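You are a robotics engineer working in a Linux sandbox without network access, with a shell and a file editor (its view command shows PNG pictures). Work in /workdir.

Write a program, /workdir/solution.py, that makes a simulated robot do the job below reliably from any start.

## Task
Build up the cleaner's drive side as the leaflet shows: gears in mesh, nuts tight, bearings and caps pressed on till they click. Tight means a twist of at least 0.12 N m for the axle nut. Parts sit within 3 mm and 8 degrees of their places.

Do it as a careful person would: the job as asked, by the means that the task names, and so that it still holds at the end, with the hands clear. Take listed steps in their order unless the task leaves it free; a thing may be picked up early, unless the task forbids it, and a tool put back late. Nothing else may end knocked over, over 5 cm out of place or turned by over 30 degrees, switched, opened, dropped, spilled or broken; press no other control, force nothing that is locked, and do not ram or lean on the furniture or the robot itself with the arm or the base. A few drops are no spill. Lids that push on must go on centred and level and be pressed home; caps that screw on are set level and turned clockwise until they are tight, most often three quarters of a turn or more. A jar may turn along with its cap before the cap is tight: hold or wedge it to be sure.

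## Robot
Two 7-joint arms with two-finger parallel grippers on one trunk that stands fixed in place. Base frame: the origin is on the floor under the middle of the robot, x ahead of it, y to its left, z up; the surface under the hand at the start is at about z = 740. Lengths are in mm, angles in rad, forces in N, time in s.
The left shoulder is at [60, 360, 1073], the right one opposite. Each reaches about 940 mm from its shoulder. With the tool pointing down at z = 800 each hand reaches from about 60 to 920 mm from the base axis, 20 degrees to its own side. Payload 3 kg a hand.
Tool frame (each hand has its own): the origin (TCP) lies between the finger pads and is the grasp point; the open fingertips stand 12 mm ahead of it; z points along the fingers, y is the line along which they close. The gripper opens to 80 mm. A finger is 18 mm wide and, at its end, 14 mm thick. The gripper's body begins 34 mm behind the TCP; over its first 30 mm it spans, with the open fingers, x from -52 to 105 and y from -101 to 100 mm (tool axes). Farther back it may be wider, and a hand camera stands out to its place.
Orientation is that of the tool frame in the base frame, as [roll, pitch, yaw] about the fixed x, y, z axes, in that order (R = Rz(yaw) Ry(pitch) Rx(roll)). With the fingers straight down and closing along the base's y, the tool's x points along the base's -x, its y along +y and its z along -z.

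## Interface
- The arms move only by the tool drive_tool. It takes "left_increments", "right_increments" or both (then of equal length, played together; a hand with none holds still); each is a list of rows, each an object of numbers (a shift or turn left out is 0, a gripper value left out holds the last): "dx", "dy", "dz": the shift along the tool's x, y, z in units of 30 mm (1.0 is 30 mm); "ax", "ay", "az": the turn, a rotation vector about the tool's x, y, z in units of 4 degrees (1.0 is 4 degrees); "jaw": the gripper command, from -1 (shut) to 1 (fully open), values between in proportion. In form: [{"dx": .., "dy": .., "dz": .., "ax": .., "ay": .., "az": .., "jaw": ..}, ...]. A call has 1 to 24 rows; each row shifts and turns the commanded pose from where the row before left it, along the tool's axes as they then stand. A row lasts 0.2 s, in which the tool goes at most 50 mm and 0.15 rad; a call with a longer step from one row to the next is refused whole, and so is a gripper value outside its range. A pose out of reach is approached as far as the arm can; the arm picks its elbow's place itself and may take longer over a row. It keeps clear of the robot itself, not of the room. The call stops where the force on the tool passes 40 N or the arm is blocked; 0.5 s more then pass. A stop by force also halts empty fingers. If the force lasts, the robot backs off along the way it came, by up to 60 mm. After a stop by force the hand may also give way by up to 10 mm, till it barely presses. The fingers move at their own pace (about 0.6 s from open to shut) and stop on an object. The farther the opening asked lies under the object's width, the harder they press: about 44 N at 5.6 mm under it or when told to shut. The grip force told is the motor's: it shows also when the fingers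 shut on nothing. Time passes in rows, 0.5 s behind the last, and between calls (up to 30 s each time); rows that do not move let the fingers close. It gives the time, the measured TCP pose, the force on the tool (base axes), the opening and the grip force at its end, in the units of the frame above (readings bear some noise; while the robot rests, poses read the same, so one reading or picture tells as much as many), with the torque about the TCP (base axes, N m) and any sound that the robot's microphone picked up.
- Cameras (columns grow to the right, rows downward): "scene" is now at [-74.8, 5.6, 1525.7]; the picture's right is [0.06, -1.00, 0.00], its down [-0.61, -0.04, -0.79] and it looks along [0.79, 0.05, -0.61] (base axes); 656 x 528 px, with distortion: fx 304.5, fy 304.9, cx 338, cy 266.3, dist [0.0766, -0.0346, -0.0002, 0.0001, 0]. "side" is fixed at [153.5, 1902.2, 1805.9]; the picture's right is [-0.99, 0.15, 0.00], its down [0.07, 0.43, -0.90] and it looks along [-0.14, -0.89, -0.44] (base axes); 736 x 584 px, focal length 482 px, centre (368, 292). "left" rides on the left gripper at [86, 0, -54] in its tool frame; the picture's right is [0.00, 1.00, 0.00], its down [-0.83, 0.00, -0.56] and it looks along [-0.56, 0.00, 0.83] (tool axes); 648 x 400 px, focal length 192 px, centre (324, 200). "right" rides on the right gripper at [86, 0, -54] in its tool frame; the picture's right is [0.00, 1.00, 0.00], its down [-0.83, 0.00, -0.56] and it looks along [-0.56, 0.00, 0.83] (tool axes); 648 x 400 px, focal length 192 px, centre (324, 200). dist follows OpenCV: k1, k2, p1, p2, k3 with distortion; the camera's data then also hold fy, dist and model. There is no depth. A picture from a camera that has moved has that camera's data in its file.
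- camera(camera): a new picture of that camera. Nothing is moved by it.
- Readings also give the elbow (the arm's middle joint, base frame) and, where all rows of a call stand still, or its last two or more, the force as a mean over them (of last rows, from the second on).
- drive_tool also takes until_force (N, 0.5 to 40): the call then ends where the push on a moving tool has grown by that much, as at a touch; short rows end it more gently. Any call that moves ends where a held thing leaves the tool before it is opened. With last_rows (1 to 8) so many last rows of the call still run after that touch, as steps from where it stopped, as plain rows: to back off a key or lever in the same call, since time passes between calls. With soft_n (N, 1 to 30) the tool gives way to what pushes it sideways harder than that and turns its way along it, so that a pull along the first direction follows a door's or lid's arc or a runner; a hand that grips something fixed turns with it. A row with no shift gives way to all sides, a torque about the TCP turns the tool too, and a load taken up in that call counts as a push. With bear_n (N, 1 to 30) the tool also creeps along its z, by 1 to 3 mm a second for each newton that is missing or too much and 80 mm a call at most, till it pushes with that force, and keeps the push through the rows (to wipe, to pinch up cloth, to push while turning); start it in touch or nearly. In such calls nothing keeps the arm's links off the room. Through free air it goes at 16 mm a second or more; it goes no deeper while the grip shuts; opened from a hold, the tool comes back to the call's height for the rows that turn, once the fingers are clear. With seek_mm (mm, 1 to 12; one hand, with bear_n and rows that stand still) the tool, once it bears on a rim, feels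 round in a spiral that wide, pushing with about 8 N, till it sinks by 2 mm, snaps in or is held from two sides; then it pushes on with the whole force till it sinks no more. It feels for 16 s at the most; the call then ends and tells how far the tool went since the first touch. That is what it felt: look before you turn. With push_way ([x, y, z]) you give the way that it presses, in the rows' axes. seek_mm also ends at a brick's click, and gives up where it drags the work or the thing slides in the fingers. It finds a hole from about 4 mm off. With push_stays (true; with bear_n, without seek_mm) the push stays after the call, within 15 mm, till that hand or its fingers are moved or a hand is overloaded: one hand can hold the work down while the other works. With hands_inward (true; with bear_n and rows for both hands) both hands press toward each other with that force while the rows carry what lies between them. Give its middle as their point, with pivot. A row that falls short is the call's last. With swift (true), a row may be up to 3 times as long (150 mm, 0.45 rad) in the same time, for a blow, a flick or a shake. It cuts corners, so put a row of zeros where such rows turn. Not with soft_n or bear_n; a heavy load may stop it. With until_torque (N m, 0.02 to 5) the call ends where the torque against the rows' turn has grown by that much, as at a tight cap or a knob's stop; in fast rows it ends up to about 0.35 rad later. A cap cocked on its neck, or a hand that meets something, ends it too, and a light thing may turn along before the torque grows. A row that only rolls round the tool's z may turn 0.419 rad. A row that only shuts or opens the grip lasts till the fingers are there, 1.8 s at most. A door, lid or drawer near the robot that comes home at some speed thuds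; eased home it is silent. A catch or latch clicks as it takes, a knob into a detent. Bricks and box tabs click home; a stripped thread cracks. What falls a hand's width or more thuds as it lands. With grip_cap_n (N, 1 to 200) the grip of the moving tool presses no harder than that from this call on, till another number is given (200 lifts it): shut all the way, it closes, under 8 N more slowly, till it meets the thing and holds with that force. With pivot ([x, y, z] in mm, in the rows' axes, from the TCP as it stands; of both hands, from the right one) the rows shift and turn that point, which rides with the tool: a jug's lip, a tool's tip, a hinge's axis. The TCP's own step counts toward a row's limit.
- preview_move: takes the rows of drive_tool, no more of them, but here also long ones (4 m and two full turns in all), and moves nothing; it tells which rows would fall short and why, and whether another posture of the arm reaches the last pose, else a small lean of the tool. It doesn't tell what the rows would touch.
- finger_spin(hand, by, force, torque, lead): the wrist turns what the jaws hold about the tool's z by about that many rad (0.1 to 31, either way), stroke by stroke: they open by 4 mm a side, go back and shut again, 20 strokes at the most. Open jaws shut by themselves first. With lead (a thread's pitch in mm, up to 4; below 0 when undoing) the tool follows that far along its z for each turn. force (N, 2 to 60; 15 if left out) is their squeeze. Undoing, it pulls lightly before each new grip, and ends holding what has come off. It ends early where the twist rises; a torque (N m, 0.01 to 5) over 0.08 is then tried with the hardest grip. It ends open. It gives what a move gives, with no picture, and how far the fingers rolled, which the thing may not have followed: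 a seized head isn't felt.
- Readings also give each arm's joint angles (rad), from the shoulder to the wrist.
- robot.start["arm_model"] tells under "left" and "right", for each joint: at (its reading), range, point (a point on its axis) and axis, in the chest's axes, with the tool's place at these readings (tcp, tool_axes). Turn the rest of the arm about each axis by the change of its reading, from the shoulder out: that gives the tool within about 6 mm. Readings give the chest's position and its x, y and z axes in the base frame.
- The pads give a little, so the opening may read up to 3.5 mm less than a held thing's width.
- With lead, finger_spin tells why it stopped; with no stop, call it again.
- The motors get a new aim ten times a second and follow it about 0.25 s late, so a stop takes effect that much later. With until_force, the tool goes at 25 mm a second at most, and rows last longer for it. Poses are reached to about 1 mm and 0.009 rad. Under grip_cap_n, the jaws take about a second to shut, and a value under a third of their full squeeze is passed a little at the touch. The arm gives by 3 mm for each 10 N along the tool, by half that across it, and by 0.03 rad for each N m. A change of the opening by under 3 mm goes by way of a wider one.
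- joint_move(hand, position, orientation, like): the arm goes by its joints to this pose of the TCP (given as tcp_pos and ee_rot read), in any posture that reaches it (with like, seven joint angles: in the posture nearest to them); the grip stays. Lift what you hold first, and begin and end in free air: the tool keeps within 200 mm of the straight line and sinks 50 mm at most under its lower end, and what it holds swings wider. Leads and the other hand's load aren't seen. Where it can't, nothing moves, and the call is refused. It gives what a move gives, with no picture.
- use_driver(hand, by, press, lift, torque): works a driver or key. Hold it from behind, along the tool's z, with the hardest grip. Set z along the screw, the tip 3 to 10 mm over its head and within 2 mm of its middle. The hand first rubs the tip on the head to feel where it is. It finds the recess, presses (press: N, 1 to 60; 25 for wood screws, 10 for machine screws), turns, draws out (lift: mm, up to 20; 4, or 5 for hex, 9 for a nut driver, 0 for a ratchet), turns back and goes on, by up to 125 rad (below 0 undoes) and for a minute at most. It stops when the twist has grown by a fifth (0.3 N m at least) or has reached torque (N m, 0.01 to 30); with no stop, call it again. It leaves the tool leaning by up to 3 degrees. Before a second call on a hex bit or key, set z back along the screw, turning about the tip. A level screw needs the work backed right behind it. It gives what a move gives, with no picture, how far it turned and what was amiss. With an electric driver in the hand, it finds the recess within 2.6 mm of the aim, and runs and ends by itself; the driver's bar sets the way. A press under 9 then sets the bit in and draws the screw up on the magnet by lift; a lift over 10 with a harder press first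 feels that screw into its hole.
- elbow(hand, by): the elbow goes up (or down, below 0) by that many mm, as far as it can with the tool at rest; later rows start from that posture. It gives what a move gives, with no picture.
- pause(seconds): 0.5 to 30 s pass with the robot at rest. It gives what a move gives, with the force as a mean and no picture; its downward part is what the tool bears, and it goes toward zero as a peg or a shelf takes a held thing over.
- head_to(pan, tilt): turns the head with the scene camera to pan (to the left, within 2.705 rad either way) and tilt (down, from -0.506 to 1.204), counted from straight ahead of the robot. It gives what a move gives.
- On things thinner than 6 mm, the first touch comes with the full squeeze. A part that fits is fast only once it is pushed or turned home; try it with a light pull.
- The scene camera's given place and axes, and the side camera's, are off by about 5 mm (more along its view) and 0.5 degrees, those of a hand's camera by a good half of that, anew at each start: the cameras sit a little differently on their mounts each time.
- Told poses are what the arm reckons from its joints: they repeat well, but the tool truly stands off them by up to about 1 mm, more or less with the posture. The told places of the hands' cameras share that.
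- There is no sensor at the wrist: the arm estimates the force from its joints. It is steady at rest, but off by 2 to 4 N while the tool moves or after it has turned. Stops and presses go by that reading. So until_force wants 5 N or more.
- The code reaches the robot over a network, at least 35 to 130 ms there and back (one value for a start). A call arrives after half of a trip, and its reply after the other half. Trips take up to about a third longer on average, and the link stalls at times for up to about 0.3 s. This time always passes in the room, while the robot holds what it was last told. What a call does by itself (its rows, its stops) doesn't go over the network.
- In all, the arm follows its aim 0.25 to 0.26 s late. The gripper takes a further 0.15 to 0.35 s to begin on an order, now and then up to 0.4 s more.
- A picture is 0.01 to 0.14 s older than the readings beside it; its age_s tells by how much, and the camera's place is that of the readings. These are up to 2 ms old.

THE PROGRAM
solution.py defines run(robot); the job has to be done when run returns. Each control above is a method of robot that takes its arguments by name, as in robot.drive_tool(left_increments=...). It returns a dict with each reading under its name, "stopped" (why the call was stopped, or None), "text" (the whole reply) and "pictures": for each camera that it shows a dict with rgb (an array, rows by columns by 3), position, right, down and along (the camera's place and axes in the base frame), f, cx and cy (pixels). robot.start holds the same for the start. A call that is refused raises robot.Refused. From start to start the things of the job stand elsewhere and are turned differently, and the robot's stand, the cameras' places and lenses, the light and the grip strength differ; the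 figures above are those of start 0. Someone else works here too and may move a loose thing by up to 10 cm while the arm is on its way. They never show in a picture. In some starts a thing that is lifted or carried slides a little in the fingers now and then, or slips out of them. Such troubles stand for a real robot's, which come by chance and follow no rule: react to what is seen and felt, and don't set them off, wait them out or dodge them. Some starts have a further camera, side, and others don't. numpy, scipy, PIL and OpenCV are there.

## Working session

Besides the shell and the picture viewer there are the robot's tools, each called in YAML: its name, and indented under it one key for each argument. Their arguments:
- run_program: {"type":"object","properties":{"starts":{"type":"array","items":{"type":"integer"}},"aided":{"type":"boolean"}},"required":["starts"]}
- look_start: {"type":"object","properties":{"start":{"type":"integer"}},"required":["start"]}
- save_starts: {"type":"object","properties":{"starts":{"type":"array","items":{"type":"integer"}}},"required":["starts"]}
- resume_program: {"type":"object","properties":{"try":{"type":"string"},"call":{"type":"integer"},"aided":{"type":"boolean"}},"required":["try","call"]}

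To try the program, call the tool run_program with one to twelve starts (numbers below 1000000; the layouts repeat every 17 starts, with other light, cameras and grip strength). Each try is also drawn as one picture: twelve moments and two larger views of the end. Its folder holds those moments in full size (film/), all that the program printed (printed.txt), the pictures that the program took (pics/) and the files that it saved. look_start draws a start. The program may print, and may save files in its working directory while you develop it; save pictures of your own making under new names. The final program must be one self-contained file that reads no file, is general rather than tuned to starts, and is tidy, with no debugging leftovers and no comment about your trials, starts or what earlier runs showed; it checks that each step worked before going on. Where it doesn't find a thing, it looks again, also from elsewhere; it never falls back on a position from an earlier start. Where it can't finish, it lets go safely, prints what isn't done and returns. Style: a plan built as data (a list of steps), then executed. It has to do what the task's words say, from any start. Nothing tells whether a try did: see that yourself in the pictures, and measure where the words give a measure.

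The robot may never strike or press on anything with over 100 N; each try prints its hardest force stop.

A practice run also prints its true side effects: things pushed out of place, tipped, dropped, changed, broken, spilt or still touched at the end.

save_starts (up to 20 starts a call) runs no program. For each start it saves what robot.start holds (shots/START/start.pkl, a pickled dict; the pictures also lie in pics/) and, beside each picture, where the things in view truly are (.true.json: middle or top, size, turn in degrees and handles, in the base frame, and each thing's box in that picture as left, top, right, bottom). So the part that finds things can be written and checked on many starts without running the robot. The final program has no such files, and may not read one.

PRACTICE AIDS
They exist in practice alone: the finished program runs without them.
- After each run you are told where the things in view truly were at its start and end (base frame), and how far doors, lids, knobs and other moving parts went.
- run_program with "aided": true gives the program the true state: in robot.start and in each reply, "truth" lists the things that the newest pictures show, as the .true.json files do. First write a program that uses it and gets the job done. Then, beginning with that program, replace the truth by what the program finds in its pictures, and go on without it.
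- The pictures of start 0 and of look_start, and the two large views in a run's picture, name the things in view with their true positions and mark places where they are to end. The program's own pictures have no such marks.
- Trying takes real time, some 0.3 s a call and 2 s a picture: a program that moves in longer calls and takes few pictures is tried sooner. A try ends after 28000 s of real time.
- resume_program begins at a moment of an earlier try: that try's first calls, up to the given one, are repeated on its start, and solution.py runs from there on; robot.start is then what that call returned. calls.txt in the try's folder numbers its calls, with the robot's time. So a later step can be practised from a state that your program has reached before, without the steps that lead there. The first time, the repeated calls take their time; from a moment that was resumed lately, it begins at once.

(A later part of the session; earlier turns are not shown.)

```bash
cd /workdir; cat src/c_vision.py
```

```text
# ------------------------------------------------------------------ pictures

FIELD = np.array([(470, -660), (1050, 660)])    # the corners of what the arms can reach of the table
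FIELD_CORE = grid(np.arange(600, 930, 5), np.arange(-420, 420, 5))


def camera_pose(picture):
    return rigid(picture['position'], np.array([picture[k] for k in ('right', 'down', 'along')]).T)


def sample(image, pixels, mode=cv2.INTER_LINEAR):
    return cv2.remap(image, pixels.astype(np.float32), None, mode)


def paint(image, pixels, value):
    cv2.fillConvexPoly(image, cv2.convexHull(pixels.round().astype(np.int32)), float(value))


def wood_tint(tints):
    """The commonest of the warmer tints."""
    warmth = tints[:, :2].sum(1)
    apart = length(tints[:, :2] - np.median(tints[warmth >= np.median(warmth), :2], 0))
    return np.median(tints[apart < apart.min() + 0.15], 0)


def colours(tint):
    """For each colour, how surely a tint shows it."""
    red, yellow, light = np.moveaxis(tint, -1, 0)
    grey = ramp(red + yellow, -0.05, -0.2) * ramp(red, -0.42, -0.3) * ramp(yellow, -0.55, -0.42)
    return {
        'wood': ramp(abs(red), 0.16, 0.08) * ramp(abs(yellow - 0.02), 0.18, 0.1),
        'grey': grey,
        'black': ramp(red, -0.25, -0.17) * ramp(light + 5 * (red + yellow).clip(-0.14, 0), -0.9, -1.2),
        'white': grey * ramp(light, -0.3, -0.05),
        'brass': ramp(red, -0.3, -0.18) * ramp(red, 0.45, 0.3) * ramp(yellow + 0.5 * light.clip(0), 0.02, 0.2),
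        'green': ramp(red, -0.2, -0.35) * ramp(yellow, -0.3, -0.15),
        'red': ramp(red - yellow, 0.2, 0.4) * ramp(red, 0.05, 0.2),
        'blue': ramp(red, -0.21, -0.3) * ramp(yellow, -0.2, -0.32),
    }


class View:
    """A hand camera's picture; its tint is its colour relative to the wood of the table."""

    def __init__(self, picture, told_mount, correction, opening, table):
        self.told = camera_pose(picture)
        self.tool = self.told @ np.linalg.inv(told_mount)
        self.pose = self.told @ nudge(correction)
        self.f, self.centre = picture['f'], np.array([picture['cx'], picture['cy']]) - 0.5
        self.rgb = picture['rgb'].astype(np.float32)
        self.clear = np.ones(self.rgb.shape[:2], np.float32)
        self.hide(apply(self.tool, grid((-25, 25), (-105, 105), (-60, -32))))
        for side in (-1, 1):
            pad = grid((-11, 11), side * (opening / 2 + np.array([-1, 17])), (-8, 14))
            root = grid((-13, 13), side * (opening / 2 + np.array([2, 30])), (-36, -24))
            self.hide(apply(self.tool, np.vstack([pad, root])))
        log = np.log(self.rgb + 8)
        tint = np.dstack([log[..., 0] - log[..., 1], log[..., 1] - log[..., 2], log.mean(2)])
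        pixels = self.project(at_height(FIELD_CORE, table))
        seen = sample(tint, pixels)[sample(self.clear, pixels) > 0.99]
        self.tint = tint - wood_tint(seen if len(seen) > 50 else tint[::4, ::4].reshape(-1, 3))

    @property
    def eye(self):
        return self.pose[:3, 3]

    def hide(self, body):
        """Marks what lies behind a convex body, given by points, as not to be seen."""
        paint(self.clear, self.project(body.reshape(-1, 3)), 0)

    def without(self, bodies):
        view = copy.copy(self)
        view.clear = self.clear.copy()
        for body in bodies:
            view.hide(body)
        return view

    def project(self, points, pose=None):
        pose = self.pose if pose is None else pose
        local = (points - pose[:3, 3]) @ pose[:3, :3]
        return self.centre + self.f * local[..., :2] / np.maximum(local[..., 2:], 1)


# ------------------------------------------------------------------ fitting shapes to edges

@dataclass
class Edges:
    points: np.ndarray
    tangents: np.ndarray    # counter-clockwise round the thing, as the camera sees it
    blue: np.ndarray        # which of them have blue on their inside and none on their outside

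    def moved(self, matrix):
        return Edges(apply(matrix, self.points), self.tangents @ matrix[:3, :3].T, self.blue)

    def only(self, which):
        return Edges(self.points[which], self.tangents[which], self.blue[which])


def make_edges(points, tangents, blue=False):
    points = np.reshape(points, (-1, 3))
    return Edges(points, np.reshape(tangents, (-1, 3)), np.full(len(points), blue))


def join_edges(pieces):
    return Edges(*(np.concatenate([getattr(p, key) for p in pieces]) for key in ('points', 'tangents', 'blue')))


def ring_edges(radius, z, centre=(0, 0), arc=(0, 2 * math.pi)):
    angles = np.linspace(*arc, max(12, round(min(radius, 20) * (arc[1] - arc[0]) / 2)), endpoint=False)
    return make_edges(at_height(centre + radius * unit(angles), z), at_height(unit(angles + math.pi / 2), 0))


def flank_edges(place, radius, foot, top, eye):
    """The two sides of an upright cylinder."""
    toward = eye[:2] - place
    bearing, aside = math.atan2(toward[1], toward[0]), math.acos(radius / max(length(toward), radius))
    rows = [(side, z) for side in (1, -1) for z in np.arange(foot + 2, top - 1, 3)]
    return make_edges([(*(place + radius * unit(bearing + side * aside)), z) for side, z in rows],
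                      [(0, 0, -side) for side, z in rows])


def line_edges(a, b, z, trim, blue=False):
    along = (b - a) / length(b - a)
    steps = np.arange(trim, length(b - a) - trim + 0.1, 3)[:, None]
    return make_edges(at_height(a + steps * along, z), np.tile([*along, 0], (len(steps), 1)), blue)


def sides(outline):
    return zip(outline, np.roll(outline, -1, 0))


def frame_edges(eye, covered=()):
    """The frame's silhouette against the table, and the studs at all places that aren't covered."""
    pieces = []
    for a, b in sides(FRAME_OUTLINE):
        outward = (b - a)[::-1] * (1, -1) / length(b - a)
        slant = (a - eye[:2]) @ outward / eye[2]
        if a[1] == b[1] and slant * (RIB_TOP - PLATE_TOP) > RIB_INSET:
            pieces.append(line_edges(a - RIB_INSET * outward, b - RIB_INSET * outward, RIB_TOP, 9, True))
        else:
            pieces.append(line_edges(a, b, PLATE_TOP if slant > 0 else PLATE_FOOT, 9, True))
    for place, radius, foot, top in STUDS:
        if place not in covered:
            pieces.append(ring_edges(radius, top, place))
            if length(eye[:2] - place) > 0.25 * eye[2]:
                pieces.append(flank_edges(np.array(place), radius, foot, top, eye))
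    return join_edges(pieces)


def part_edges(name):
    kind = KINDS[name]
    pieces = [ring_edges(radius, z) for radius, z in kind.rings if z > 0]
    if name == 'cover':
        pieces += [line_edges(a, b, kind.face, 2) for a, b in sides(COVER_OUTLINE)]
        pieces += [line_edges(a, b, kind.height, 2) for a, b in sides(COVER_HANDLE)]
        for side, out in ((1, 0), (-1, math.pi)):
            pieces += [ring_edges(COVER_EAR_RADIUS, kind.face, (side * COVER_EAR, 0), (out - 2.2, out + 2.2)),
                       ring_edges(COVER_HOLE_RADIUS, kind.face, (side * COVER_EAR, 0))]
    return join_edges(pieces)


def edge_pixels(view, pose, edges):
    """Where the edge points are in a picture, and their normals there."""
    pixels = view.project(edges.points, pose)
    along = view.project(edges.points + 0.1 * edges.tangents, pose) - pixels
    return pixels, along[:, ::-1] * (-1, 1) / (length(along)[:, None] + 1e-9)


def find_edges(view, pose, edges, reach):
    """Looks across each edge point for the edge: its pixel, its normal, whether seen and found."""
    pixels, normals = edge_pixels(view, pose, edges)
    steps = np.arange(-reach - 2, reach + 2.01, 0.25)
    lines = pixels[:, None] + steps[:, None] * normals[:, None]
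    slope = 4 * gaussian_filter1d(sample(view.rgb, lines, cv2.INTER_CUBIC), 2, axis=1, order=1)
    strength = np.where(edges.blue[:, None], slope[..., 0] - slope[..., 2], length(slope))
    peaks = (strength > np.roll(strength, 1, 1)) & (strength >= np.roll(strength, -1, 1)) & (abs(steps) <= reach)
    best = np.argmax(peaks * strength * np.exp(-0.5 * (steps / reach) ** 2), 1).clip(1, len(steps) - 2)
    before, peak, after = (strength[np.arange(len(best)), best + i] for i in (-1, 0, 1))
    found = peaks[np.arange(len(best)), best] & (peak > np.where(edges.blue, 7, 4))
    offset = steps[best] + found * 0.125 * (before - after) / np.minimum(before - 2 * peak + after, -1e-6)
    seen = sample(view.clear, lines[:, ::4]).min(1) > 0.99
    return pixels + offset[:, None] * normals, normals, seen, seen & found


def fit(model, spread, reaches):
    """Moves a model onto the edges of the pictures, looking for them ever nearer by.

    model(values) lists (view, camera pose, edges); the values start at zero, and spread is how far
    each may be off.  Returns the values and the share of visible edge points that agree with them.
    """
    spread = np.array(spread, float)
    values = np.zeros(len(spread))
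    for reach in reaches:
        marks = [find_edges(*entry, reach) for entry in model(values)]
        seen, found = (np.concatenate([mark[i] for mark in marks]) for i in (2, 3))

        def misses(trial):
            return np.concatenate([((view.project(edges.points, pose) - mark[0]) * mark[1]).sum(1)
                                   for (view, pose, edges), mark in zip(model(trial), marks)])[found]

        miss = misses(values)
        slopes = np.column_stack([(misses(values + step) - miss) * 1e4 for step in np.diag(spread) * 1e-4])
        change = np.zeros(len(values))
        for _ in range(6):
            weights = 2 / (1 + ((miss + slopes @ change) / (reach / 2.5)) ** 2) ** 2
            change = np.linalg.solve(slopes.T @ (slopes * weights[:, None]) + np.eye(len(values)),
                                     -values / spread - slopes.T @ (weights * miss))
        values = values + change * spread
    return values, np.sum(abs(miss + slopes @ change) < 0.8) / max(seen.sum(), 12)


def fit_shape(view, edges, placement, spread, reaches):
    """Fits a rigid shape; returns its placement and how well it agrees."""
    values, agree = fit(lambda v: [(view, view.pose, edges.moved(placement @ nudge(v)))], spread, reaches)
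    return placement @ nudge(values), agree


def contrasts(view, edges):
    """For each edge point: how clearly the picture has an edge there, whether it is seen, and its normal."""
    pixels, normals = edge_pixels(view, view.pose, edges)
    pairs = pixels[:, None] + np.array([[-0.8], [0.8]]) * normals[:, None]
    steps = length(np.diff(sample(view.tint, pairs), axis=1)[:, 0])
    return np.tanh(4 * steps), sample(view.clear, pairs).min(1) > 0.99, normals


def sag_of(view, name, placement):
    """How far a part in the fingers is seen to have slid down from its placement."""
    kind, pieces = KINDS[name], [part_edges(name)]
    if kind.zones and not kind.teeth:
        toward = eye_in(placement, view)
        pieces.append(ring_edges(kind.rings[0][0], 0, arc=math.atan2(toward[1], toward[0]) + np.array([-0.9, 0.9])))

    def sharpness(sag):
        contrast, seen, normals = contrasts(view, join_edges(pieces).moved(placement @ rigid((0, 0, -sag))))
        weights = abs(normals[:, 1]) * seen
        return weights @ contrast / max(weights.sum(), 5)

    return max(np.arange(-2, 7, 0.25), key=sharpness)


def eye_in(placement, view):
    return apply(np.linalg.inv(placement), view.eye)


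def fit_camera(views, frame):
    """The camera's offset from its told place and the frame's placement, from views all round."""
    shapes = [frame_edges(eye_in(frame, view)) for view in views]

    def model(values):
        return [(view, view.told @ nudge(values[:6]), shape.moved(frame @ nudge(values[6:])))
                for view, shape in zip(views, shapes)]

    values, agree = fit(model, (3, 3, 6, 0.01, 0.01, 0.01, 8, 8, 0.05, 0.001, 0.001, 0.05), (9, 6, 4, 2.5, 2, 2))
    return values[:6], frame @ nudge(values[6:]), agree


def fit_fingers(views):
    """How far the middle between the open fingers lies beside the told TCP, along their line."""
    views = [view.without([]) for view in views]
    for view in views:
        view.clear[:] = 1

    def model(values):
        pads = [make_edges([(x, values[0] + side * (40 + values[1]), z) for x, z in line], [along] * len(line))
                for side in (-1, 1) for line, along in (([(x, 12) for x in range(-6, 7, 2)], (1, 0, 0)),
                                                        ([(-9, z) for z in range(-6, 10, 2)], (0, 0, 1)))]
        return [(view, view.pose, join_edges(pads).moved(view.tool)) for view in views]

    print('  fingers', fit(model, (1.5, 2), (5, 3, 2))) #D
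    return fit(model, (1.5, 2), (5, 3, 2))[0][0]


# ------------------------------------------------------------------ finding things on the table

@dataclass(eq=False)
class Part:
    name: str
    xy: np.ndarray
    yaw: float = 0.0
    score: float = 0.0

    def __post_init__(self):
        self.kind = KINDS.get(self.name)

    def clashes(self, other):
        """Whether the two are too near each other to be both there."""
        return length(self.xy - other.xy) < max(self.kind.core + other.kind.core, 20 * (self.name == other.name))


class TopView:
    """Pictures redrawn as seen from straight above, true to scale at one height."""

    def __init__(self, views, area, z, scale=1):
        self.scale = scale
        self.xy = grid(*(np.arange(low, high, scale) for low, high in np.transpose(area)))
        self.tint = np.zeros((*self.xy.shape[:2], 3), np.float32)
        self.quality = np.zeros(self.xy.shape[:2], np.float32)
        points = at_height(self.xy, z).astype(np.float32)
        for view in views:
            pixels = view.project(points, view.pose.astype(np.float32))
            steepness = (view.eye[2] - z) / length(points - view.eye.astype(np.float32))
            quality = steepness * (sample(view.clear, pixels) > 0.99)
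            better = quality > self.quality
            self.tint[better], self.quality[better] = sample(view.tint, pixels)[better], quality[better]
        self.seen = self.quality > 0.55
        self.colours = colours(self.tint)
        smooth = cv2.GaussianBlur(self.tint, (0, 0), 0.6)
        gradient = np.gradient(smooth, axis=0) + 1j * np.gradient(smooth, axis=1)
        self.grain = (gradient ** 2).sum(2) / ((abs(gradient) ** 2).sum(2) + (0.06 * scale) ** 2)

    def offsets(self, radius):
        steps = np.arange(-math.ceil(radius / self.scale), math.ceil(radius / self.scale) + 1) * self.scale
        return grid(steps, steps)

    def total(self, image, kernel):
        """The sum of the image under the kernel, set at each place in turn; what is unseen counts 0."""
        return cv2.filter2D((image * self.seen).astype(np.float32), -1, kernel.astype(np.float32),
                            borderType=cv2.BORDER_CONSTANT)

    def share(self, colour, zone):
        return self.total(self.colours[colour], zone / zone.sum())

    def looks(self, inner, outer, look):
        """How much the ring round each place has a colour, is plain or round, or has so many teeth."""
        offsets = self.offsets(outer + 1) @ (1, 1j)
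        zone = ramp(abs(offsets), inner - 0.5, inner + 0.5) * ramp(abs(offsets), outer + 0.5, outer - 0.5)
        if look in self.colours:
            return self.share(look, zone)
        if look == 'plain':
            return self.total(1 - abs(self.grain) ** 2, zone / zone.sum())
        wave = zone / zone.sum() * np.exp(1j * (2 if look == 'round' else look) * np.angle(offsets))
        if look == 'round':
            return self.total(self.grain.real, wave.real) + self.total(self.grain.imag, wave.imag)
        return np.tanh(length(np.dstack([self.total(self.tint[..., i], part) for i in range(3)
                                         for part in (wave.real, wave.imag)])) / 0.06)


def find_round(top, name):
    score = np.prod([top.looks(*zone).clip(0) for zone in KINDS[name].zones], 0) ** 0.5
    peaks = np.argwhere((score == maximum_filter(score, 15)) & (score > 0.15))
    return [Part(name, top.xy[i, j], 0.0, score[i, j]) for i, j in peaks]


def find_blue(top, name, outside, radius, turns):
    """The best match for a blue shape on wood; outside(points) is the distance from its outline."""
    best = Part(name, top.xy[0, 0])
    for yaw in np.linspace(0, math.pi, turns, endpoint=False):
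        distance = outside(top.offsets(radius + 16) @ turn_z(yaw)[:2, :2])
        score = top.share('blue', distance < 0) * top.share('wood', (distance > 2) & (distance < 14))
        i, j = np.unravel_index(score.argmax(), score.shape)
        if score[i, j] > best.score:
            best = Part(name, top.xy[i, j], yaw, score[i, j])
    return best


def find_parts(views, area, table):
    """The parts that stand on the table within the area; where two kinds match, the better one."""
    found = [find_blue(TopView(views, area, table + KINDS['cover'].face, 2), 'cover', outside_cover, 54, 24)]
    (near, right), (far, left) = area
    for y, face in itertools.product(np.arange(right, left - 120, 400), {kind.face for kind in KINDS.values()}):
        strip = TopView(views, [(near, y), (far, min(y + 520, left))], table + face)
        found += [part for name, kind in KINDS.items() if kind.zones and kind.face == face
                  for part in find_round(strip, name)]
    parts = []
    for part in sorted(found, key=lambda p: -p.score):
        if part.score > (0.6 if part.name in ('cover', 'large gear') else 0.4) and not any(map(part.clashes, parts)):
            parts.append(part)
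    return parts


def pattern_yaw(view, placement, radii, z, fold, look):
    """The yaw of a pattern that is repeated fold times round a part; look(tint) is high on it."""
    angles = np.linspace(0, 2 * math.pi, 360, endpoint=False)
    points = at_height(np.multiply.outer(np.linspace(*radii, 5), unit(angles)), z)
    pixels = view.project(apply(placement, points))
    seen = sample(view.clear, pixels) > 0.99
    values = look(sample(view.tint, pixels))
    wave = np.sum((values - np.sum(values * seen) / max(seen.sum(), 1)) * seen * np.exp(1j * fold * angles))
    print('   pattern', fold, round(math.degrees(wrap(yaw_of(placement) + np.angle(wave) / fold, 2 * math.pi / fold)), 1), round(abs(wave) / max(seen.sum(), 1), 3)) #D
    return yaw_of(placement) + np.angle(wave) / fold


def pin_down(view, part, table):
    """Gives a part that was found its exact place and turn, from a view from close above."""
    kind = part.kind
    placement, agree = fit_shape(view, part_edges(part.name), standing(part.xy, table, part.yaw),
                                 (2, 2, 0.05, 0.001, 0.001, 0.1 if part.name == 'cover' else 1e-4), (4, 2.5, 2))
    print('  pinned', part.name, placement[:2, 3], placement[:2, 3] - part.xy, round(agree, 2)) #D
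    part.xy, part.yaw = placement[:2, 3], yaw_of(placement)
    if part.name == 'wheel':
        part.yaw = pattern_yaw(view, placement, (24, 36), 31, 8, lambda tint: tint[..., 2])
    elif kind.teeth:
        colour = kind.zones[1][2]
        part.yaw = pattern_yaw(view, placement, (kind.radius - 4.5, kind.radius - 1.5), kind.face, kind.teeth,
                               lambda tint: colours(tint)[colour])
    if part.name == 'pinion':
        corner = pattern_yaw(view, placement, (4, 5.2), kind.face, 6, lambda tint: -tint[..., 2])
        part.yaw += math.pi / 6 * round((corner - part.yaw) / (math.pi / 6))
    return part



# ------------------------------------------------------------------ finding what has fallen

PATCH = 48                  # half the side of the patch in which a silhouette is matched, in its pixels


def signs_of(view, colour, known):
    """For each pixel: up to 1 where it shows the colour unexplained, and below 0 where it doesn't show it.

    known lists the things that are known to be there, lowest first, as (points, colours).
    """
    unexplained = np.ones_like(view.clear)
    for body, own in known:
        paint(unexplained, view.project(body), colour not in own)
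    shows = colours(view.tint)[colour]
    return (view.clear * (shows * cv2.erode(unexplained, np.ones((5, 5))) - 0.6 * (1 - shows))).astype(np.float32)


def find_blobs(views, signs, area, table, kind):
    """The points over the area where most views show signs of the part, the clearest first."""
    step = max(3, kind.radius / 5)
    cells = grid(*(np.arange(low, high, step) for low, high in np.transpose(area)), table + np.arange(4, 80, step))
    votes, counts = np.zeros((2, *cells.shape[:3]))
    for view, image in zip(views, signs):
        pixels = view.project(cells.reshape(len(cells), -1, 3))
        votes += sample(image, pixels).reshape(votes.shape)
        counts += sample(view.clear, pixels).reshape(votes.shape)
    near, wide = (gaussian_filter(votes / counts.clip(2), (size, size, 1), mode='nearest')
                  for size in np.array([0.45, 1.5]) * kind.radius / step)
    score = near - wide
    peaks = (score == maximum_filter(score, 7)) & (score > 0.12)
    print('  blobs', [(*(c - (0, 0, table)).round().tolist(), round(float(v), 2)) for c, v in zip(cells[peaks][np.argsort(-score[peaks])][:5], np.sort(score[peaks])[::-1])]) #D
    return cells[peaks][np.argsort(-score[peaks])]


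def postures(name):
    """Orientations of a part, some 15 degrees apart."""
    most, yaws = (2, np.arange(12) * math.pi / 12) if name == 'cover' else (12 if KINDS[name].stack else 6, [0])
    return [turn_z(way) @ turn_y(tilt) @ turn_z(yaw - way) for tilt in np.arange(most + 1) * math.pi / 12
            for way in np.linspace(0, 2 * math.pi, max(1, round(24 * math.sin(tilt))), endpoint=False) for yaw in yaws]


def unsupported(lowest, floors):
    """How far a part's lowest point is under the lowest floor beneath it, or over the highest."""
    return abs(lowest - np.clip(lowest, floors[0] - 1, floors[1] + 1))


def match_silhouette(views, signs, name, middle, reach, floors):
    """For each posture, the placement near the middle that the signs fill best; as (fill, placement), best first."""
    kind = KINDS[name]
    bodies = [rims(*solid) - (0, 0, kind.height / 2) for solid in kind.solids]
    middles = middle + reach * grid(*[np.linspace(-1, 1, 17)] * 3).reshape(289, 17, 3)
    patches = []
    for view, image in zip(views, signs):
        centre = view.project(middle)
        zoom = PATCH / abs(view.project(middle + (kind.radius + reach) * np.vstack([np.eye(3), -np.eye(3)])) - centre).max()
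        pixels = centre + grid(*[np.arange(-PATCH, PATCH + 1)] * 2)[..., ::-1] / zoom
        patches.append((view, centre - PATCH / zoom, zoom, sample(cv2.GaussianBlur(image, (0, 0), 0.5 / zoom), pixels)))
    matches = []
    for axes in postures(name):
        total, area = 0, 0
        for view, corner, zoom, patch in patches:
            mask = np.zeros_like(patch)
            for body in bodies:
                paint(mask, (view.project(middle + body @ axes.T) - corner) * zoom, 1)
            total += sample(cv2.filter2D(patch, -1, mask, borderType=cv2.BORDER_CONSTANT),
                            (view.project(middles) - corner) * zoom)
            area += mask.sum()
        total = total - 0.1 * area * unsupported(middles[..., 2] + (np.vstack(bodies) @ axes[2]).min(), floors)
        best = middles.reshape(-1, 3)[total.argmax()]
        matches.append((total.max(), total.max() / max(area, 1), rigid(best - axes[:, 2] * kind.height / 2, axes)))
    return [match[1:] for match in sorted(matches, key=lambda match: -match[0])]


def visible_edges(name, eye):
    """The edges of a part that are seen from a point, all in the part's own axes."""
    kind = KINDS[name]
    if name == 'cover':
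        return part_edges(name)
    rings = {*kind.rings, *((radius, 0) for radius, _ in kind.rings if not kind.stack),
             *((radius, z) for radius, *ends in kind.stack for z in ends)}
    edges = join_edges([*(ring_edges(*ring) for ring in sorted(rings)),
                        *(flank_edges(np.array(place), *step, eye) for place, *step in kind.solids if not kind.teeth)])
    rays = (eye - edges.points) / length(eye - edges.points)[:, None]
    return edges.only(~kind.holds(edges.points[:, None] + np.geomspace(1, 90, 24)[:, None] * rays[:, None], -0.6).any(1))


def fit_fallen(views, name, placement, floors):
    """Fits a part in any posture to the edges; returns how strongly they bear it out, and its placement."""
    for reaches in ((5, 3.5), (2.5, 2)):
        shapes = [visible_edges(name, eye_in(placement, view)) for view in views]
        values, agree = fit(lambda v: [(view, view.pose, shape.moved(placement @ nudge(v)))
                                       for view, shape in zip(views, shapes)], (2, 2, 2, 0.1, 0.1, 0.1), reaches)
        placement = placement @ nudge(values)
    marks = [contrasts(view, shape.moved(placement)) for view, shape in zip(views, shapes)]
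    support = sum(np.sum((contrast - 0.4) * seen) for contrast, seen, _ in marks)
    lowest = min(apply(placement, rims(*solid))[:, 2].min() for solid in KINDS[name].solids)
    return support - 40 * unsupported(lowest, floors), agree, placement


def open_end_down(views, placement):
    """A cap's placement, turned over if need be so that its foot is the end with the dark hole."""
    height, evidence = KINDS['cap'].height, 0
    for view, (z, way) in itertools.product(views, ((0, -1), (height, 1))):
        toward = eye_in(placement, view) - (0, 0, z)
        rings = at_height(np.multiply.outer((1, 2, 5.5, 6.5), unit(np.arange(12) * math.pi / 6)), z)
        light = sample(view.tint, view.project(apply(placement, rings)))[..., 2].mean(1)
        print('   end', z, round(way * toward[2] / length(toward), 2), light) #D
        evidence -= way * max(0, way * toward[2] / length(toward) - 0.2) * (light @ (-0.5, -0.5, 0.5, 0.5) - 0.12)
    return placement if evidence >= 0 else placement @ rigid((0, 0, height), turn_y(math.pi))


def find_posture(views, signs, name, middle, floors):
    """The placement of a part that lies in any way round about a point, if one does."""
    kind = KINDS[name]
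    for reach in (12 + kind.radius / 3, 4 + kind.radius / 10):
        matches = match_silhouette(views, signs, name, middle, reach, floors)
        fill, best = matches[0]
        middle = apply(best, np.array([0, 0, kind.height / 2]))
    axes = np.array([placement[:3, 2] for _, placement in matches])
    rivals = {0, np.argmax(axes[:, 2] > 0.99)}
    if kind.stack:
        rivals |= {np.argmax(axes @ axes[0] < -0.8), np.argmin(axes[:, 2])}
    fits = [fit_fallen(views, name, matches[rival][1], floors) for rival in sorted(rivals)]
    print('  fallen', name, middle, best[:3, 2], 'fill', round(float(fill), 2), [(round(float(s)), round(float(a), 2), apply(p, np.array([0, 0, kind.height / 2 - 0])).round(1).tolist(), p[:3, 2].round(2).tolist()) for s, a, p in fits]) #D
    _, agree, placement = max(fits, key=lambda result: result[0])
    if fill < 0.2 or agree < 0.4:
        return None
    return open_end_down(views, placement) if name == 'cap' else placement
```

```bash
cd /workdir; cat build.py dev/ed.py dev/shim.py dev/drop2.py dev/fake.py dev/t5.py dev/t6.py; ls runs | tail -12
```

```text
import glob,sys,re
mode=sys.argv[1] if len(sys.argv)>1 else 'dev'
s=''.join(open(f).read() for f in sorted(glob.glob('/workdir/src/*.py')))
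if mode=='final':
    s=''.join(l for l in s.splitlines(True) if not l.rstrip().endswith('#D')).rstrip()+'\n'
else:
    s+='\n'+open('/workdir/dev/shim.py').read()
    for f in sys.argv[2:]: s+='\n'+open(f).read()
open('/workdir/solution.py','w').write(s); compile(s,'s','exec'); print(mode,len(s.splitlines()),'lines')
def sub(p,a,b,n=1):
    s=open(p).read(); assert s.count(a)>=1,(p,a); open(p,'w').write(s.replace(a,b) if n==0 else s.replace(a,b,n))
A,B,C,D,E_,F,R,G=('/workdir/src/'+n for n in('a_head.py','b_things.py','c_vision.py','d_hand.py','e_place.py','f_handling.py','f_retrieve.py','g_build.py'))
import pickle, builtins, traceback
np.set_printoptions(suppress=True,linewidth=200,precision=2)
PICS=[]; TRUTH=[None]
def print(*a):
    with open('log.txt','a') as f: builtins.print(*a,file=f)
    if a and isinstance(a[0],str) and a[0].startswith(('Not done','The drive')): builtins.print(a[0][:110])
def extra(reply):
    return ' | '.join(l for l in reply['text'].split('\n') if l and not re.match(r'(clock|left_|right_|chest|head pan|right joints|left joints|stops so far)',l))[:420]
def keep(hand,picture):
    import sys
    f=sys._getframe(2)
    d=dict(picture); d['rgb']=None
    pl=BUILDER[0].place if BUILDER else None
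    d.update(side=hand.side,mount=hand.told_mount,corr=hand.correction.copy(),w=hand.width,table=hand.table,clock=hand.reply['clock'],who=f.f_code.co_name+'<'+f.f_back.f_code.co_name,
      load=hand.load and (hand.load.part.name,hand.load.placement.copy()),frame=pl and pl.frame,fitted=pl and [PLAN.index(s) for s in pl.fitted])
    d['truth']=TRUTH[0]; d['loose']=pl and [(p.name,p.xy,p.yaw,p.score) for p in pl.loose]
    PICS.append(d); print('  pic',len(PICS)-1,d['who'])
    pickle.dump(PICS,open('pics.pkl','wb'))

STATES=[]; BUILDER=[]
def mark(b,action,args):
    BUILDER[:]=[b]
    print('==',len(STATES),action.__name__,*args,'t',max(h.reply['clock'] for h in b.hands))
    STATES.append(dict(what=(action.__name__,str(args[0]) if args else ''),clock=max(h.reply['clock'] for h in b.hands),table=b.place.table,frame=b.place.frame,back=b.place.back,extent=b.place.extent,
        loose=[(p.name,p.xy,p.yaw,p.score) for p in b.place.loose],fitted=[PLAN.index(s) for s in b.place.fitted],
        hands=[dict(pose=h.pose,aim=h.aim,correction=h.correction,middle=h.middle,told_mount=h.told_mount,table=h.table,shoulder=h.shoulder,yaw_range=h.yaw_range,
                    _load=h.load and (h.load.part.name,h.load.placement,h.load.width,h.load.pitch)) for h in b.hands]))
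    pickle.dump(STATES,open('states.pkl','wb'))

def restored(robot,S):
    """a Builder in the state S"""
    class Fake:
        start=dict(robot.start)
    Fake.start.update({'arm_model':{s:{'point':[[0,0,0]],'range':[[0,1]]*7} for s in('left','right')},'chest position':[0,0,0],
        'pictures':{s:dict(position=[0,0,0],right=[1,0,0],down=[0,1,0],along=[0,0,1]) for s in('left','right')}})
    b=Builder(Fake); P=b.place; b.oriented=True
    P.table,P.frame,P.back,P.extent=S['table'],S['frame'],S['back'],S['extent']
    P.loose=[Part(*p) for p in S['loose']]; P.fitted=[PLAN[i] for i in S['fitted']]; b.done=list(P.fitted)
    for h,d in zip(b.hands,S['hands']):
        d=dict(d); L=d.pop('_load',None); h.__dict__.update(d); h.robot=robot
        if L: h.load=Load(Part(L[0],np.zeros(2),0,1),*L[1:])
    BUILDER[:]=[b]
    return b
# drops parts on purpose and lets the program retrieve them (aided, to log the truth)
import random
def spy(robot):
    cam=robot.camera
    class R:
        def __getattr__(s,k): return getattr(robot,k)
        def camera(s,**a):
            r=cam(**a); TRUTH[0]=r.get('truth'); return r
    return R()
TRIES=4
def truth(name,xy,r=130):
    return [(t['centre'],t['tilt']) for t in (TRUTH[0] or []) if name.split()[-1] in t['name'] and name[:5] in t['name'] and length(np.array(t['centre'][:2])-xy)<r]
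_inspect=Retriever.inspect
def inspect(self,name,point):
    pl=_inspect(self,name,point)
    print('INSPECT',name,'pics to',len(PICS)-1,point.round(),'->',None if pl is None else (apply(pl,np.array([0,0,KINDS[name].height/2])).round(1),round(math.degrees(math.acos(np.clip(pl[2,2],-1,1))))),'truth',truth(name,point[:2],40))
    return pl
Retriever.inspect=inspect
def run(robot):
    seed=int(abs(robot.start['right_tcp_pos'][0]*977+robot.start['left_tcp_pos'][1]*131+robot.start['pictures']['scene']['f']*1e4))
    RND=random.Random(seed); built=RND.random()<BUILT
    b=Builder(spy(robot)); P=b.place
    if not all(b.attempt(a) for a in (b.withdraw,b.get_bearings,b.bring_frame)): return
    if built:
        for step in PLAN[:7]:
            if not b.attempt(b.do,step): return
    names=list(LATE if built else EARLY); RND.shuffle(names); res=[]
    for name in names:
        if max(h.reply['clock'] for h in b.hands)>LIMIT: break
        done=[]
        def drop():
            if done: return
            parts=[p for p in P.loose if p.name==name and b.able_hand(p) and max(h.spare_reach(p.xy) for h in b.hands)>0]
            if not parts: return
            part=RND.choice(parts); hand=b.able_hand(part); b.pick(hand,part,False)
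            for _ in range(200):
                xy=P.on_frame((RND.uniform(-200,200),RND.uniform(-80,80)))
                pitch=RND.choice([0,-0.8] if name in('cap','nut','roller') else [0,0,-0.3])
                pose=np.array([*xy,0,hand.heading(xy)-hand.sign*math.pi,pitch])
                pose[2]=max(P.clear_heights([pose],hand.points())[0],P.table+RND.uniform(40,85)+hand.load.placement[2,3])
                if hand.reaches(pose): break
            b.travel(hand,pose); hand.release(14); done.append(xy); print('DROP',name,xy.round(),round(pose[2]-P.table),pitch)
            raise Missing('was dropped',name,xy)
        n=sum(p.name==name for p in P.loose); t=max(h.reply['clock'] for h in b.hands)
        ok=b.attempt(drop); b.attempt(b.free_hands)
        if done:
            ok=sum(p.name==name for p in P.loose)>=n
            res.append(f"{name}:{'ok' if ok else 'LOST'}:{max(h.reply['clock'] for h in b.hands)-t:.0f}"); print('RESULT',res[-1])
    b.attempt(b.withdraw); builtins.print('built' if built else 'bare',*res)
BUILT=0.4; LIMIT=1300
EARLY=['spacer','pinion','small gear','large gear','wheel','wheel','cover','nut','nut','cap','cap','cap','roller','bearing']
LATE=['bearing','bearing','nut','nut','roller','roller','cover','cap','cap','cap','cap']
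# offline kinematic stand-in: tests planning, row limits and path clearance on truth or random layouts
exec(open('/workdir/dev/load.py').read())
import json,builtins,random,traceback
LOG=[]
def print(*a): LOG.append(' '.join(map(str,a)))
def extra(r): return ''
def keep(*a): pass
def mark(b,action,args): LOG.append('== '+action.__name__+' '+' '.join(map(str,args)))
class World(Workplace): pass
class Robot:
    class Refused(Exception): pass
    def __init__(s,start,W):
        s.start=start; s.W=W; s.clock=0; s.calls=0; s.hits=[]; s.carry=[]
        s.T={h:rigid(start[h+'_tcp_pos'],Rotation.from_euler('xyz',start[h+'_ee_rot']).as_matrix()) for h in('left','right')}
        s.w={'left':80.,'right':80.}; s.held={'left':None,'right':None}; s.B=None
    def reply(s,stopped=None,text=''):
        r=dict(clock=s.clock,stopped=stopped,text=text)
        for H in s.B.hands:
            h=H.side; T=s.T[h]; y=T[:3,1]
            yaw=H.pose[3]+wrap(math.atan2(-y[0],y[1])-H.pose[3])
            r.update({h+'_tcp_pos':T[:3,3].tolist(),h+'_ee_rot':Rotation.from_matrix(T[:3,:3]).as_euler('xyz').tolist(),h+'_width':s.w[h],
              h+'_joint angles':[0,0,0,0,0,0,H.sign*(yaw-H.heading(T[:3,3]))],h+'_wrist_force':[0,0,0]})
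        return r
    def check(s,h,T,H):
        pts=hand_points(s.w[h])
        if s.held[h] and s.held[h][0]!='frame': pts=np.vstack([pts,apply(s.held[h][1],s.held[h][0].kind.hull)])
        P=apply(T,pts); g=np.maximum(*s.W.surroundings(P,s.W.cylinders())).min()
        g=min(g,P[:,2].min()-s.W.table)
        if g<0: s.hits.append((round(g,1),LOG[-1][:90]))
    def drive_tool(s,left_increments=None,right_increments=None,**o):
        h,rows=('left',left_increments) if left_increments else ('right',right_increments)
        H=[x for x in s.B.hands if x.side==h][0]; W=s.W; s.calls+=1
        assert 1<=len(rows)<=24
        for i,r in enumerate(rows):
            v=np.array([r.get(k,0) for k in('dx','dy','dz','ax','ay','az')])
            if length(v[:3])*30>50 or math.radians(length(v[3:])*4)>0.15: raise AssertionError('row too long %d %s'%(i,v))
        for r in rows:
            v=np.array([r.get(k,0) for k in('dx','dy','dz','ax','ay','az')]); s.clock+=0.2
            if 'jaw' in r:
                w=(r['jaw']+1)*40; assert -1<=r['jaw']<=1
                if s.held[h] and w>s.w[h]:
                    part,rel=s.held[h]; s.held[h]=None
                    if part!='frame':
                        M=s.T[h]@rel; part.xy,part.yaw=M[:2,3],yaw_of(M)
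                        st=[x for x in PLAN if x.name==part.name and x not in W.fitted and length(W.on_frame(x.place)-part.xy)<3]
                        if st: W.fitted.append(st[0])
                        else:
                            W.loose.append(part)
                            if abs(M[2,3]-W.table)>2 or not(520+part.kind.radius*.7<part.xy[0]): s.hits.append(('bad put',part.name,M[:3,3]))
                    s.w[h]=w
                elif not s.held[h]:
                    p=s.T[h][:3,3]; near=[q for q in W.loose if length(q.xy-p[:2])<8 and p[2]-W.table<q.kind.height+12]
                    if w<1 and near:
                        q=near[0]; W.loose.remove(q); s.held[h]=(q,np.linalg.inv(s.T[h])@W.stand(q)); s.w[h]=q.kind.grip_width
                    elif w<1 and p[2]-W.table<45 and outside_frame(W.in_frame(p[:2]))<0 and not W.fitted:
                        s.held[h]=('frame',np.linalg.inv(s.T[h])@W.frame); s.w[h]-=FINGER_ROOM
                    else: s.w[h]=w
            for k in range(2):
                s.T[h]=s.T[h]@nudge(np.append(v[:3]*15,np.radians(v[3:]*2))) if k==0 else T0@nudge(np.append(v[:3]*30,np.radians(v[3:]*4)))
                if k==0: T0=s.T[h]@np.linalg.inv(nudge(np.append(v[:3]*15,np.radians(v[3:]*2))))
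                if s.held[h] and s.held[h][0]=='frame': W.frame=s.T[h]@s.held[h][1]; W.frame=standing(W.frame[:2,3],W.table,yaw_of(W.frame))
                elif not o and length(v[:2])>0.05 and len(rows)>3: s.check(h,s.T[h],H)
            if s.held[h] and s.held[h][0]!='frame' and len(rows)>6 and not o: s.carry.append((s.T[h]@s.held[h][1])[2,3]-W.table)
            if 'until_force' in o and not s.held[h] and s.w[h]<14:
                p=s.T[h][:3,3]; tops=[W.table]+[W.table+x.seat+KINDS[x.name].height for x in W.fitted if length(W.on_frame(x.place)-p[:2])<4]
                if p[2]<max(tops)+TIP_AT_TOUCH: s.T[h][2,3]=max(tops)+TIP_AT_TOUCH; return s.reply('touch')
        s.clock+=0.7
        return s.reply(text='heard: snap' if 'bear_n' in o else '')
    def finger_spin(s,hand,**k):
        s.drive_tool(**{hand+'_increments':[{'jaw':-0.1}]}); return s.reply('torque asked for')
class FB(Builder):
    def __init__(s,R):
        super().__init__(R); s.R=R; R.B=s
        for h in s.hands: h.look=lambda:None
    def copy(s,p): return Part(p.name,p.xy.copy(),p.yaw,1)
    def take_stock(s,views):
        P,W=s.place,s.R.W; P.loose=[s.copy(p) for p in W.loose]; P.back=W.back
        if not s.oriented:
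            top=type('T',(),{})(); top.xy=grid(np.arange(470,1050,4),np.arange(-660,660,4)); top.tint=np.zeros((*top.xy.shape[:2],3))+(top.xy[...,:1]<521)*0.1
            P.mark_extent(top)
    def seek_frame(s,views): s.place.frame=s.R.W.frame.copy()
    def fit_frame(s,hand,view): s.place.frame=s.R.W.frame.copy()
    def examine(s,hand,part,yaw):
        s.look_at(hand,part.xy,part.kind.face,yaw); return part
    def see_spacer(s,hand,step):
        hand.move(with_z(hand.pose, s.place.table + step.entry + TIP + 12), 20, 60); return 0,True
def fit_camera(views,frame): return np.zeros(6),frame,0.8 if abs(wrap(yaw_of(frame)-yaw_of(CUR.frame)))<1 else 0.5
def fit_fingers(v): return 0
class _V:
    tool=told=np.eye(4)
def sag_of(*a): return 0
def world(s):
    W=World(); T={}
    for f in glob.glob(f'/workdir/shots/{s%17}/pics/*.true.json'):
        for t in json.load(open(f))['things']: T[(t['name'],tuple(t['centre']))]=t
    for t in T.values():
        n=NAMES[t['name']];y=math.radians(t['yaw'])
        if n=='frame': W.frame=standing(t['centre'][:2],740,y)
        else: W.loose.append(Part(n,np.array(t['centre'][:2]),y+(math.pi/2 if n=='cover' else 0),1))
    rnd=np.random.default_rng(s); y0=W.frame[1,3]
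    if s<17:
        for run in all_runs('019','020','021'):
            if int(run.split('start')[1])%17==s:
                for S in pickle.load(open(f'/workdir/runs/{run}/states.pkl','rb')):
                    if len(S['loose'])>=17 and length(S['frame'][:2,3]-W.frame[:2,3])<8:
                        caps=[Part(*p) for p in S['loose'] if p[0]=='cap'][:4]
                        if len(caps)==4: W.loose=[p for p in W.loose if p.name!='cap']+caps; W.real=S['back']; break
    if s>=17:
        y0=rnd.uniform(-105,65); W.loose=[]
        W.frame=standing((rnd.uniform(735,860),y0),740,math.radians(rnd.choice([-90,-90,-90,90,180,0],p=[.3,.2,.2,.2,.05,.05])+rnd.uniform(-8,8)))
    for n in ['wheel','cover']+list(KINDS):
        while sum(p.name==n for p in W.loose)<KINDS[n].count:
            r=KINDS[n].radius; xy=np.array([rnd.uniform(530+r,min(955,990-r) if n=='wheel' else 935),y0+rnd.uniform(-440,470)])
            if max(length(xy-(60,g*360)) for g in(1,-1))<5000 and min(length(xy-(60,g*360)) for g in(1,-1))<(895 if n=='wheel' else 875) and outside_frame(W.in_frame(xy))>r+22 and all(length(xy-p.xy)>r+p.kind.radius+22 for p in W.loose):
                W.loose.append(Part(n,xy,rnd.uniform(-3,3),1))
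    ys=np.arange(-660,660,4.); xs=np.where(abs(ys-y0+30)<230,975,1050.)
    for x,y,_,r in W.cylinders(): xs=np.where(abs(ys-y)<r+30,np.maximum(xs,x+r+ROOM),xs)
    W.back=getattr(W,'real',(ys,xs))
    return W
def one(s):
    global CUR
    LOG.clear(); CUR=W=world(s); R=Robot(pickle.load(open(f'/workdir/shots/{s%17}/start.pkl','rb')),W); b=FB(R); t=time.time()
    for h in b.hands: h.look=_V
    try: b.build()
    except Exception: LOG.append(traceback.format_exc()[-600:])
    tr=[l for l in LOG if 'trying again' in l]
    builtins.print(s,'R' if hasattr(W,'real') else '',LOG[-1][:600 if 'File' in LOG[-1] else 50],'picks',sum(l.startswith('  pick') for l in LOG),'t',round(R.clock),'carry',np.percentile(R.carry or [0],[25,50,75]).round(),'hits',len(R.hits),sorted(R.hits,key=str)[-1:],sorted(set(t[:-14] for t in tr)),round(time.time()-t),flush=True)
    return b
if __name__=='__main__':
    for s in eval(sys.argv[1]): one(s)
# planning of grips for the fallen parts of run 022
exec(open('/workdir/dev/load.py').read())
for run in all_runs('022'):
    M=load_run(run); I=[i for i,m in enumerate(M) if m['who']=='look_at<drop' and not m['load']]
    names=[l.split(' [')[0][6:] for l in open(f'/workdir/runs/{run}/log.txt') if l.startswith('TRUTH')]
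    for k,name in list(zip(range(0,len(I),4),names))[-1:]:
        ms=[M[i] for i in I[k:k+4]]; V=[view_of(m) for m in ms]; b=state_of(run,-1); P=b.place; m=ms[0]
        P.frame=m['frame']; P.loose=[Part(*p) for p in m['loose']]; P.fitted=[PLAN[i] for i in m['fitted']]
        c=np.mean([v.eye[:2] for v in V],0); K=P.coloured_bodies()
        S=[signs_of(v,KINDS[name].colour,K) for v in V]
        bl=[x for x in find_blobs(V,S,c+np.array([(-120,-120),(120,120)]),P.table,KINDS[name]) if P.could_rest(x,KINDS[name])]
        pl=find_posture(V,S,name,bl[0],P.table); t0=time.time()
        part=Part(name,pl[:2,3],yaw_of(pl),1)
        o=[(*g,h.side) for h in b.hands for g in b.fallen_grips(h,part,pl,KINDS[name].grip_width+13)]
        ok=[x for x in o if x[0]<math.inf]; best=min(o,key=lambda x:x[0])
        print('PLAN',run,name,len(bl),'free',P.stands_free(part),len(o),len(ok),round(best[0]) if ok else None,best[1][:3],np.degrees(best[1][3:]),math.degrees(best[2]),best[3],round(time.time()-t0,1))
# re-runs all inspections of a run offline: t6.py RUN [name filter] [v]
exec(open('/workdir/dev/load.py').read())
import builtins
LOG=[]
def print(*a): LOG.append(' '.join(map(str,a)))
def cases(run):
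    for r in all_runs(run):
        M=load_run(r)
        for l in open(f'/workdir/runs/{r}/log.txt'):
            if l.startswith('INSPECT'):
                m=re.match(r'INSPECT (.*) pics to (\d+) \[(.*?)\] .* truth (.*)',l)
                yield r,M,m[1],int(m[2]),np.array(m[3].split(),float),eval(m[4])
def builder_at(r,m):
    b=state_of(r,-1); P=b.place; P.frame=m['frame']; P.loose=[Part(*p) for p in m['loose']]; P.fitted=[PLAN[i] for i in m['fitted']]; return b
if __name__=='__main__':
  out=[]
  for r,M,name,n,point,truth in cases(sys.argv[1]):
    if len(sys.argv)>2 and name not in sys.argv[2].split(','): continue
    b=builder_at(r,M[n]); V=[view_of(m) for m in M[n-3:n+1]]; b.views_round=lambda *a:V; LOG.clear()
    pl=b.inspect(name,point); out.append((r,name,n,pl))
    mid=None if pl is None else apply(pl,np.array([0,0,KINDS[name].height/2])); tilt=None if pl is None else round(math.degrees(math.acos(np.clip(pl[2,2],-1,1))))
    f=[l for l in LOG if 'fallen' in l][0]; sc=re.findall(r'\((-?\d+), ([\d.]+),',f)
    builtins.print(r[-3:],name,n,None if pl is None else mid.round(),tilt,'T',[(np.array(c).astype(int).tolist(),t) for c,t in truth][:1],'fill',f.split('fill ')[1][:4],' '.join(f'{a}/{b}' for a,b in sc),flush=True)
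  pickle.dump(out,open('/tmp/t6_%s.pkl'%(sys.argv[2] if len(sys.argv)>2 else 'all'),'wb'))
022_start218
022_start219
022_start220
022_start225
022_start226
022_start229
023_start300
023_start301
023_start302
023_start303
023_start304
023_start305
```

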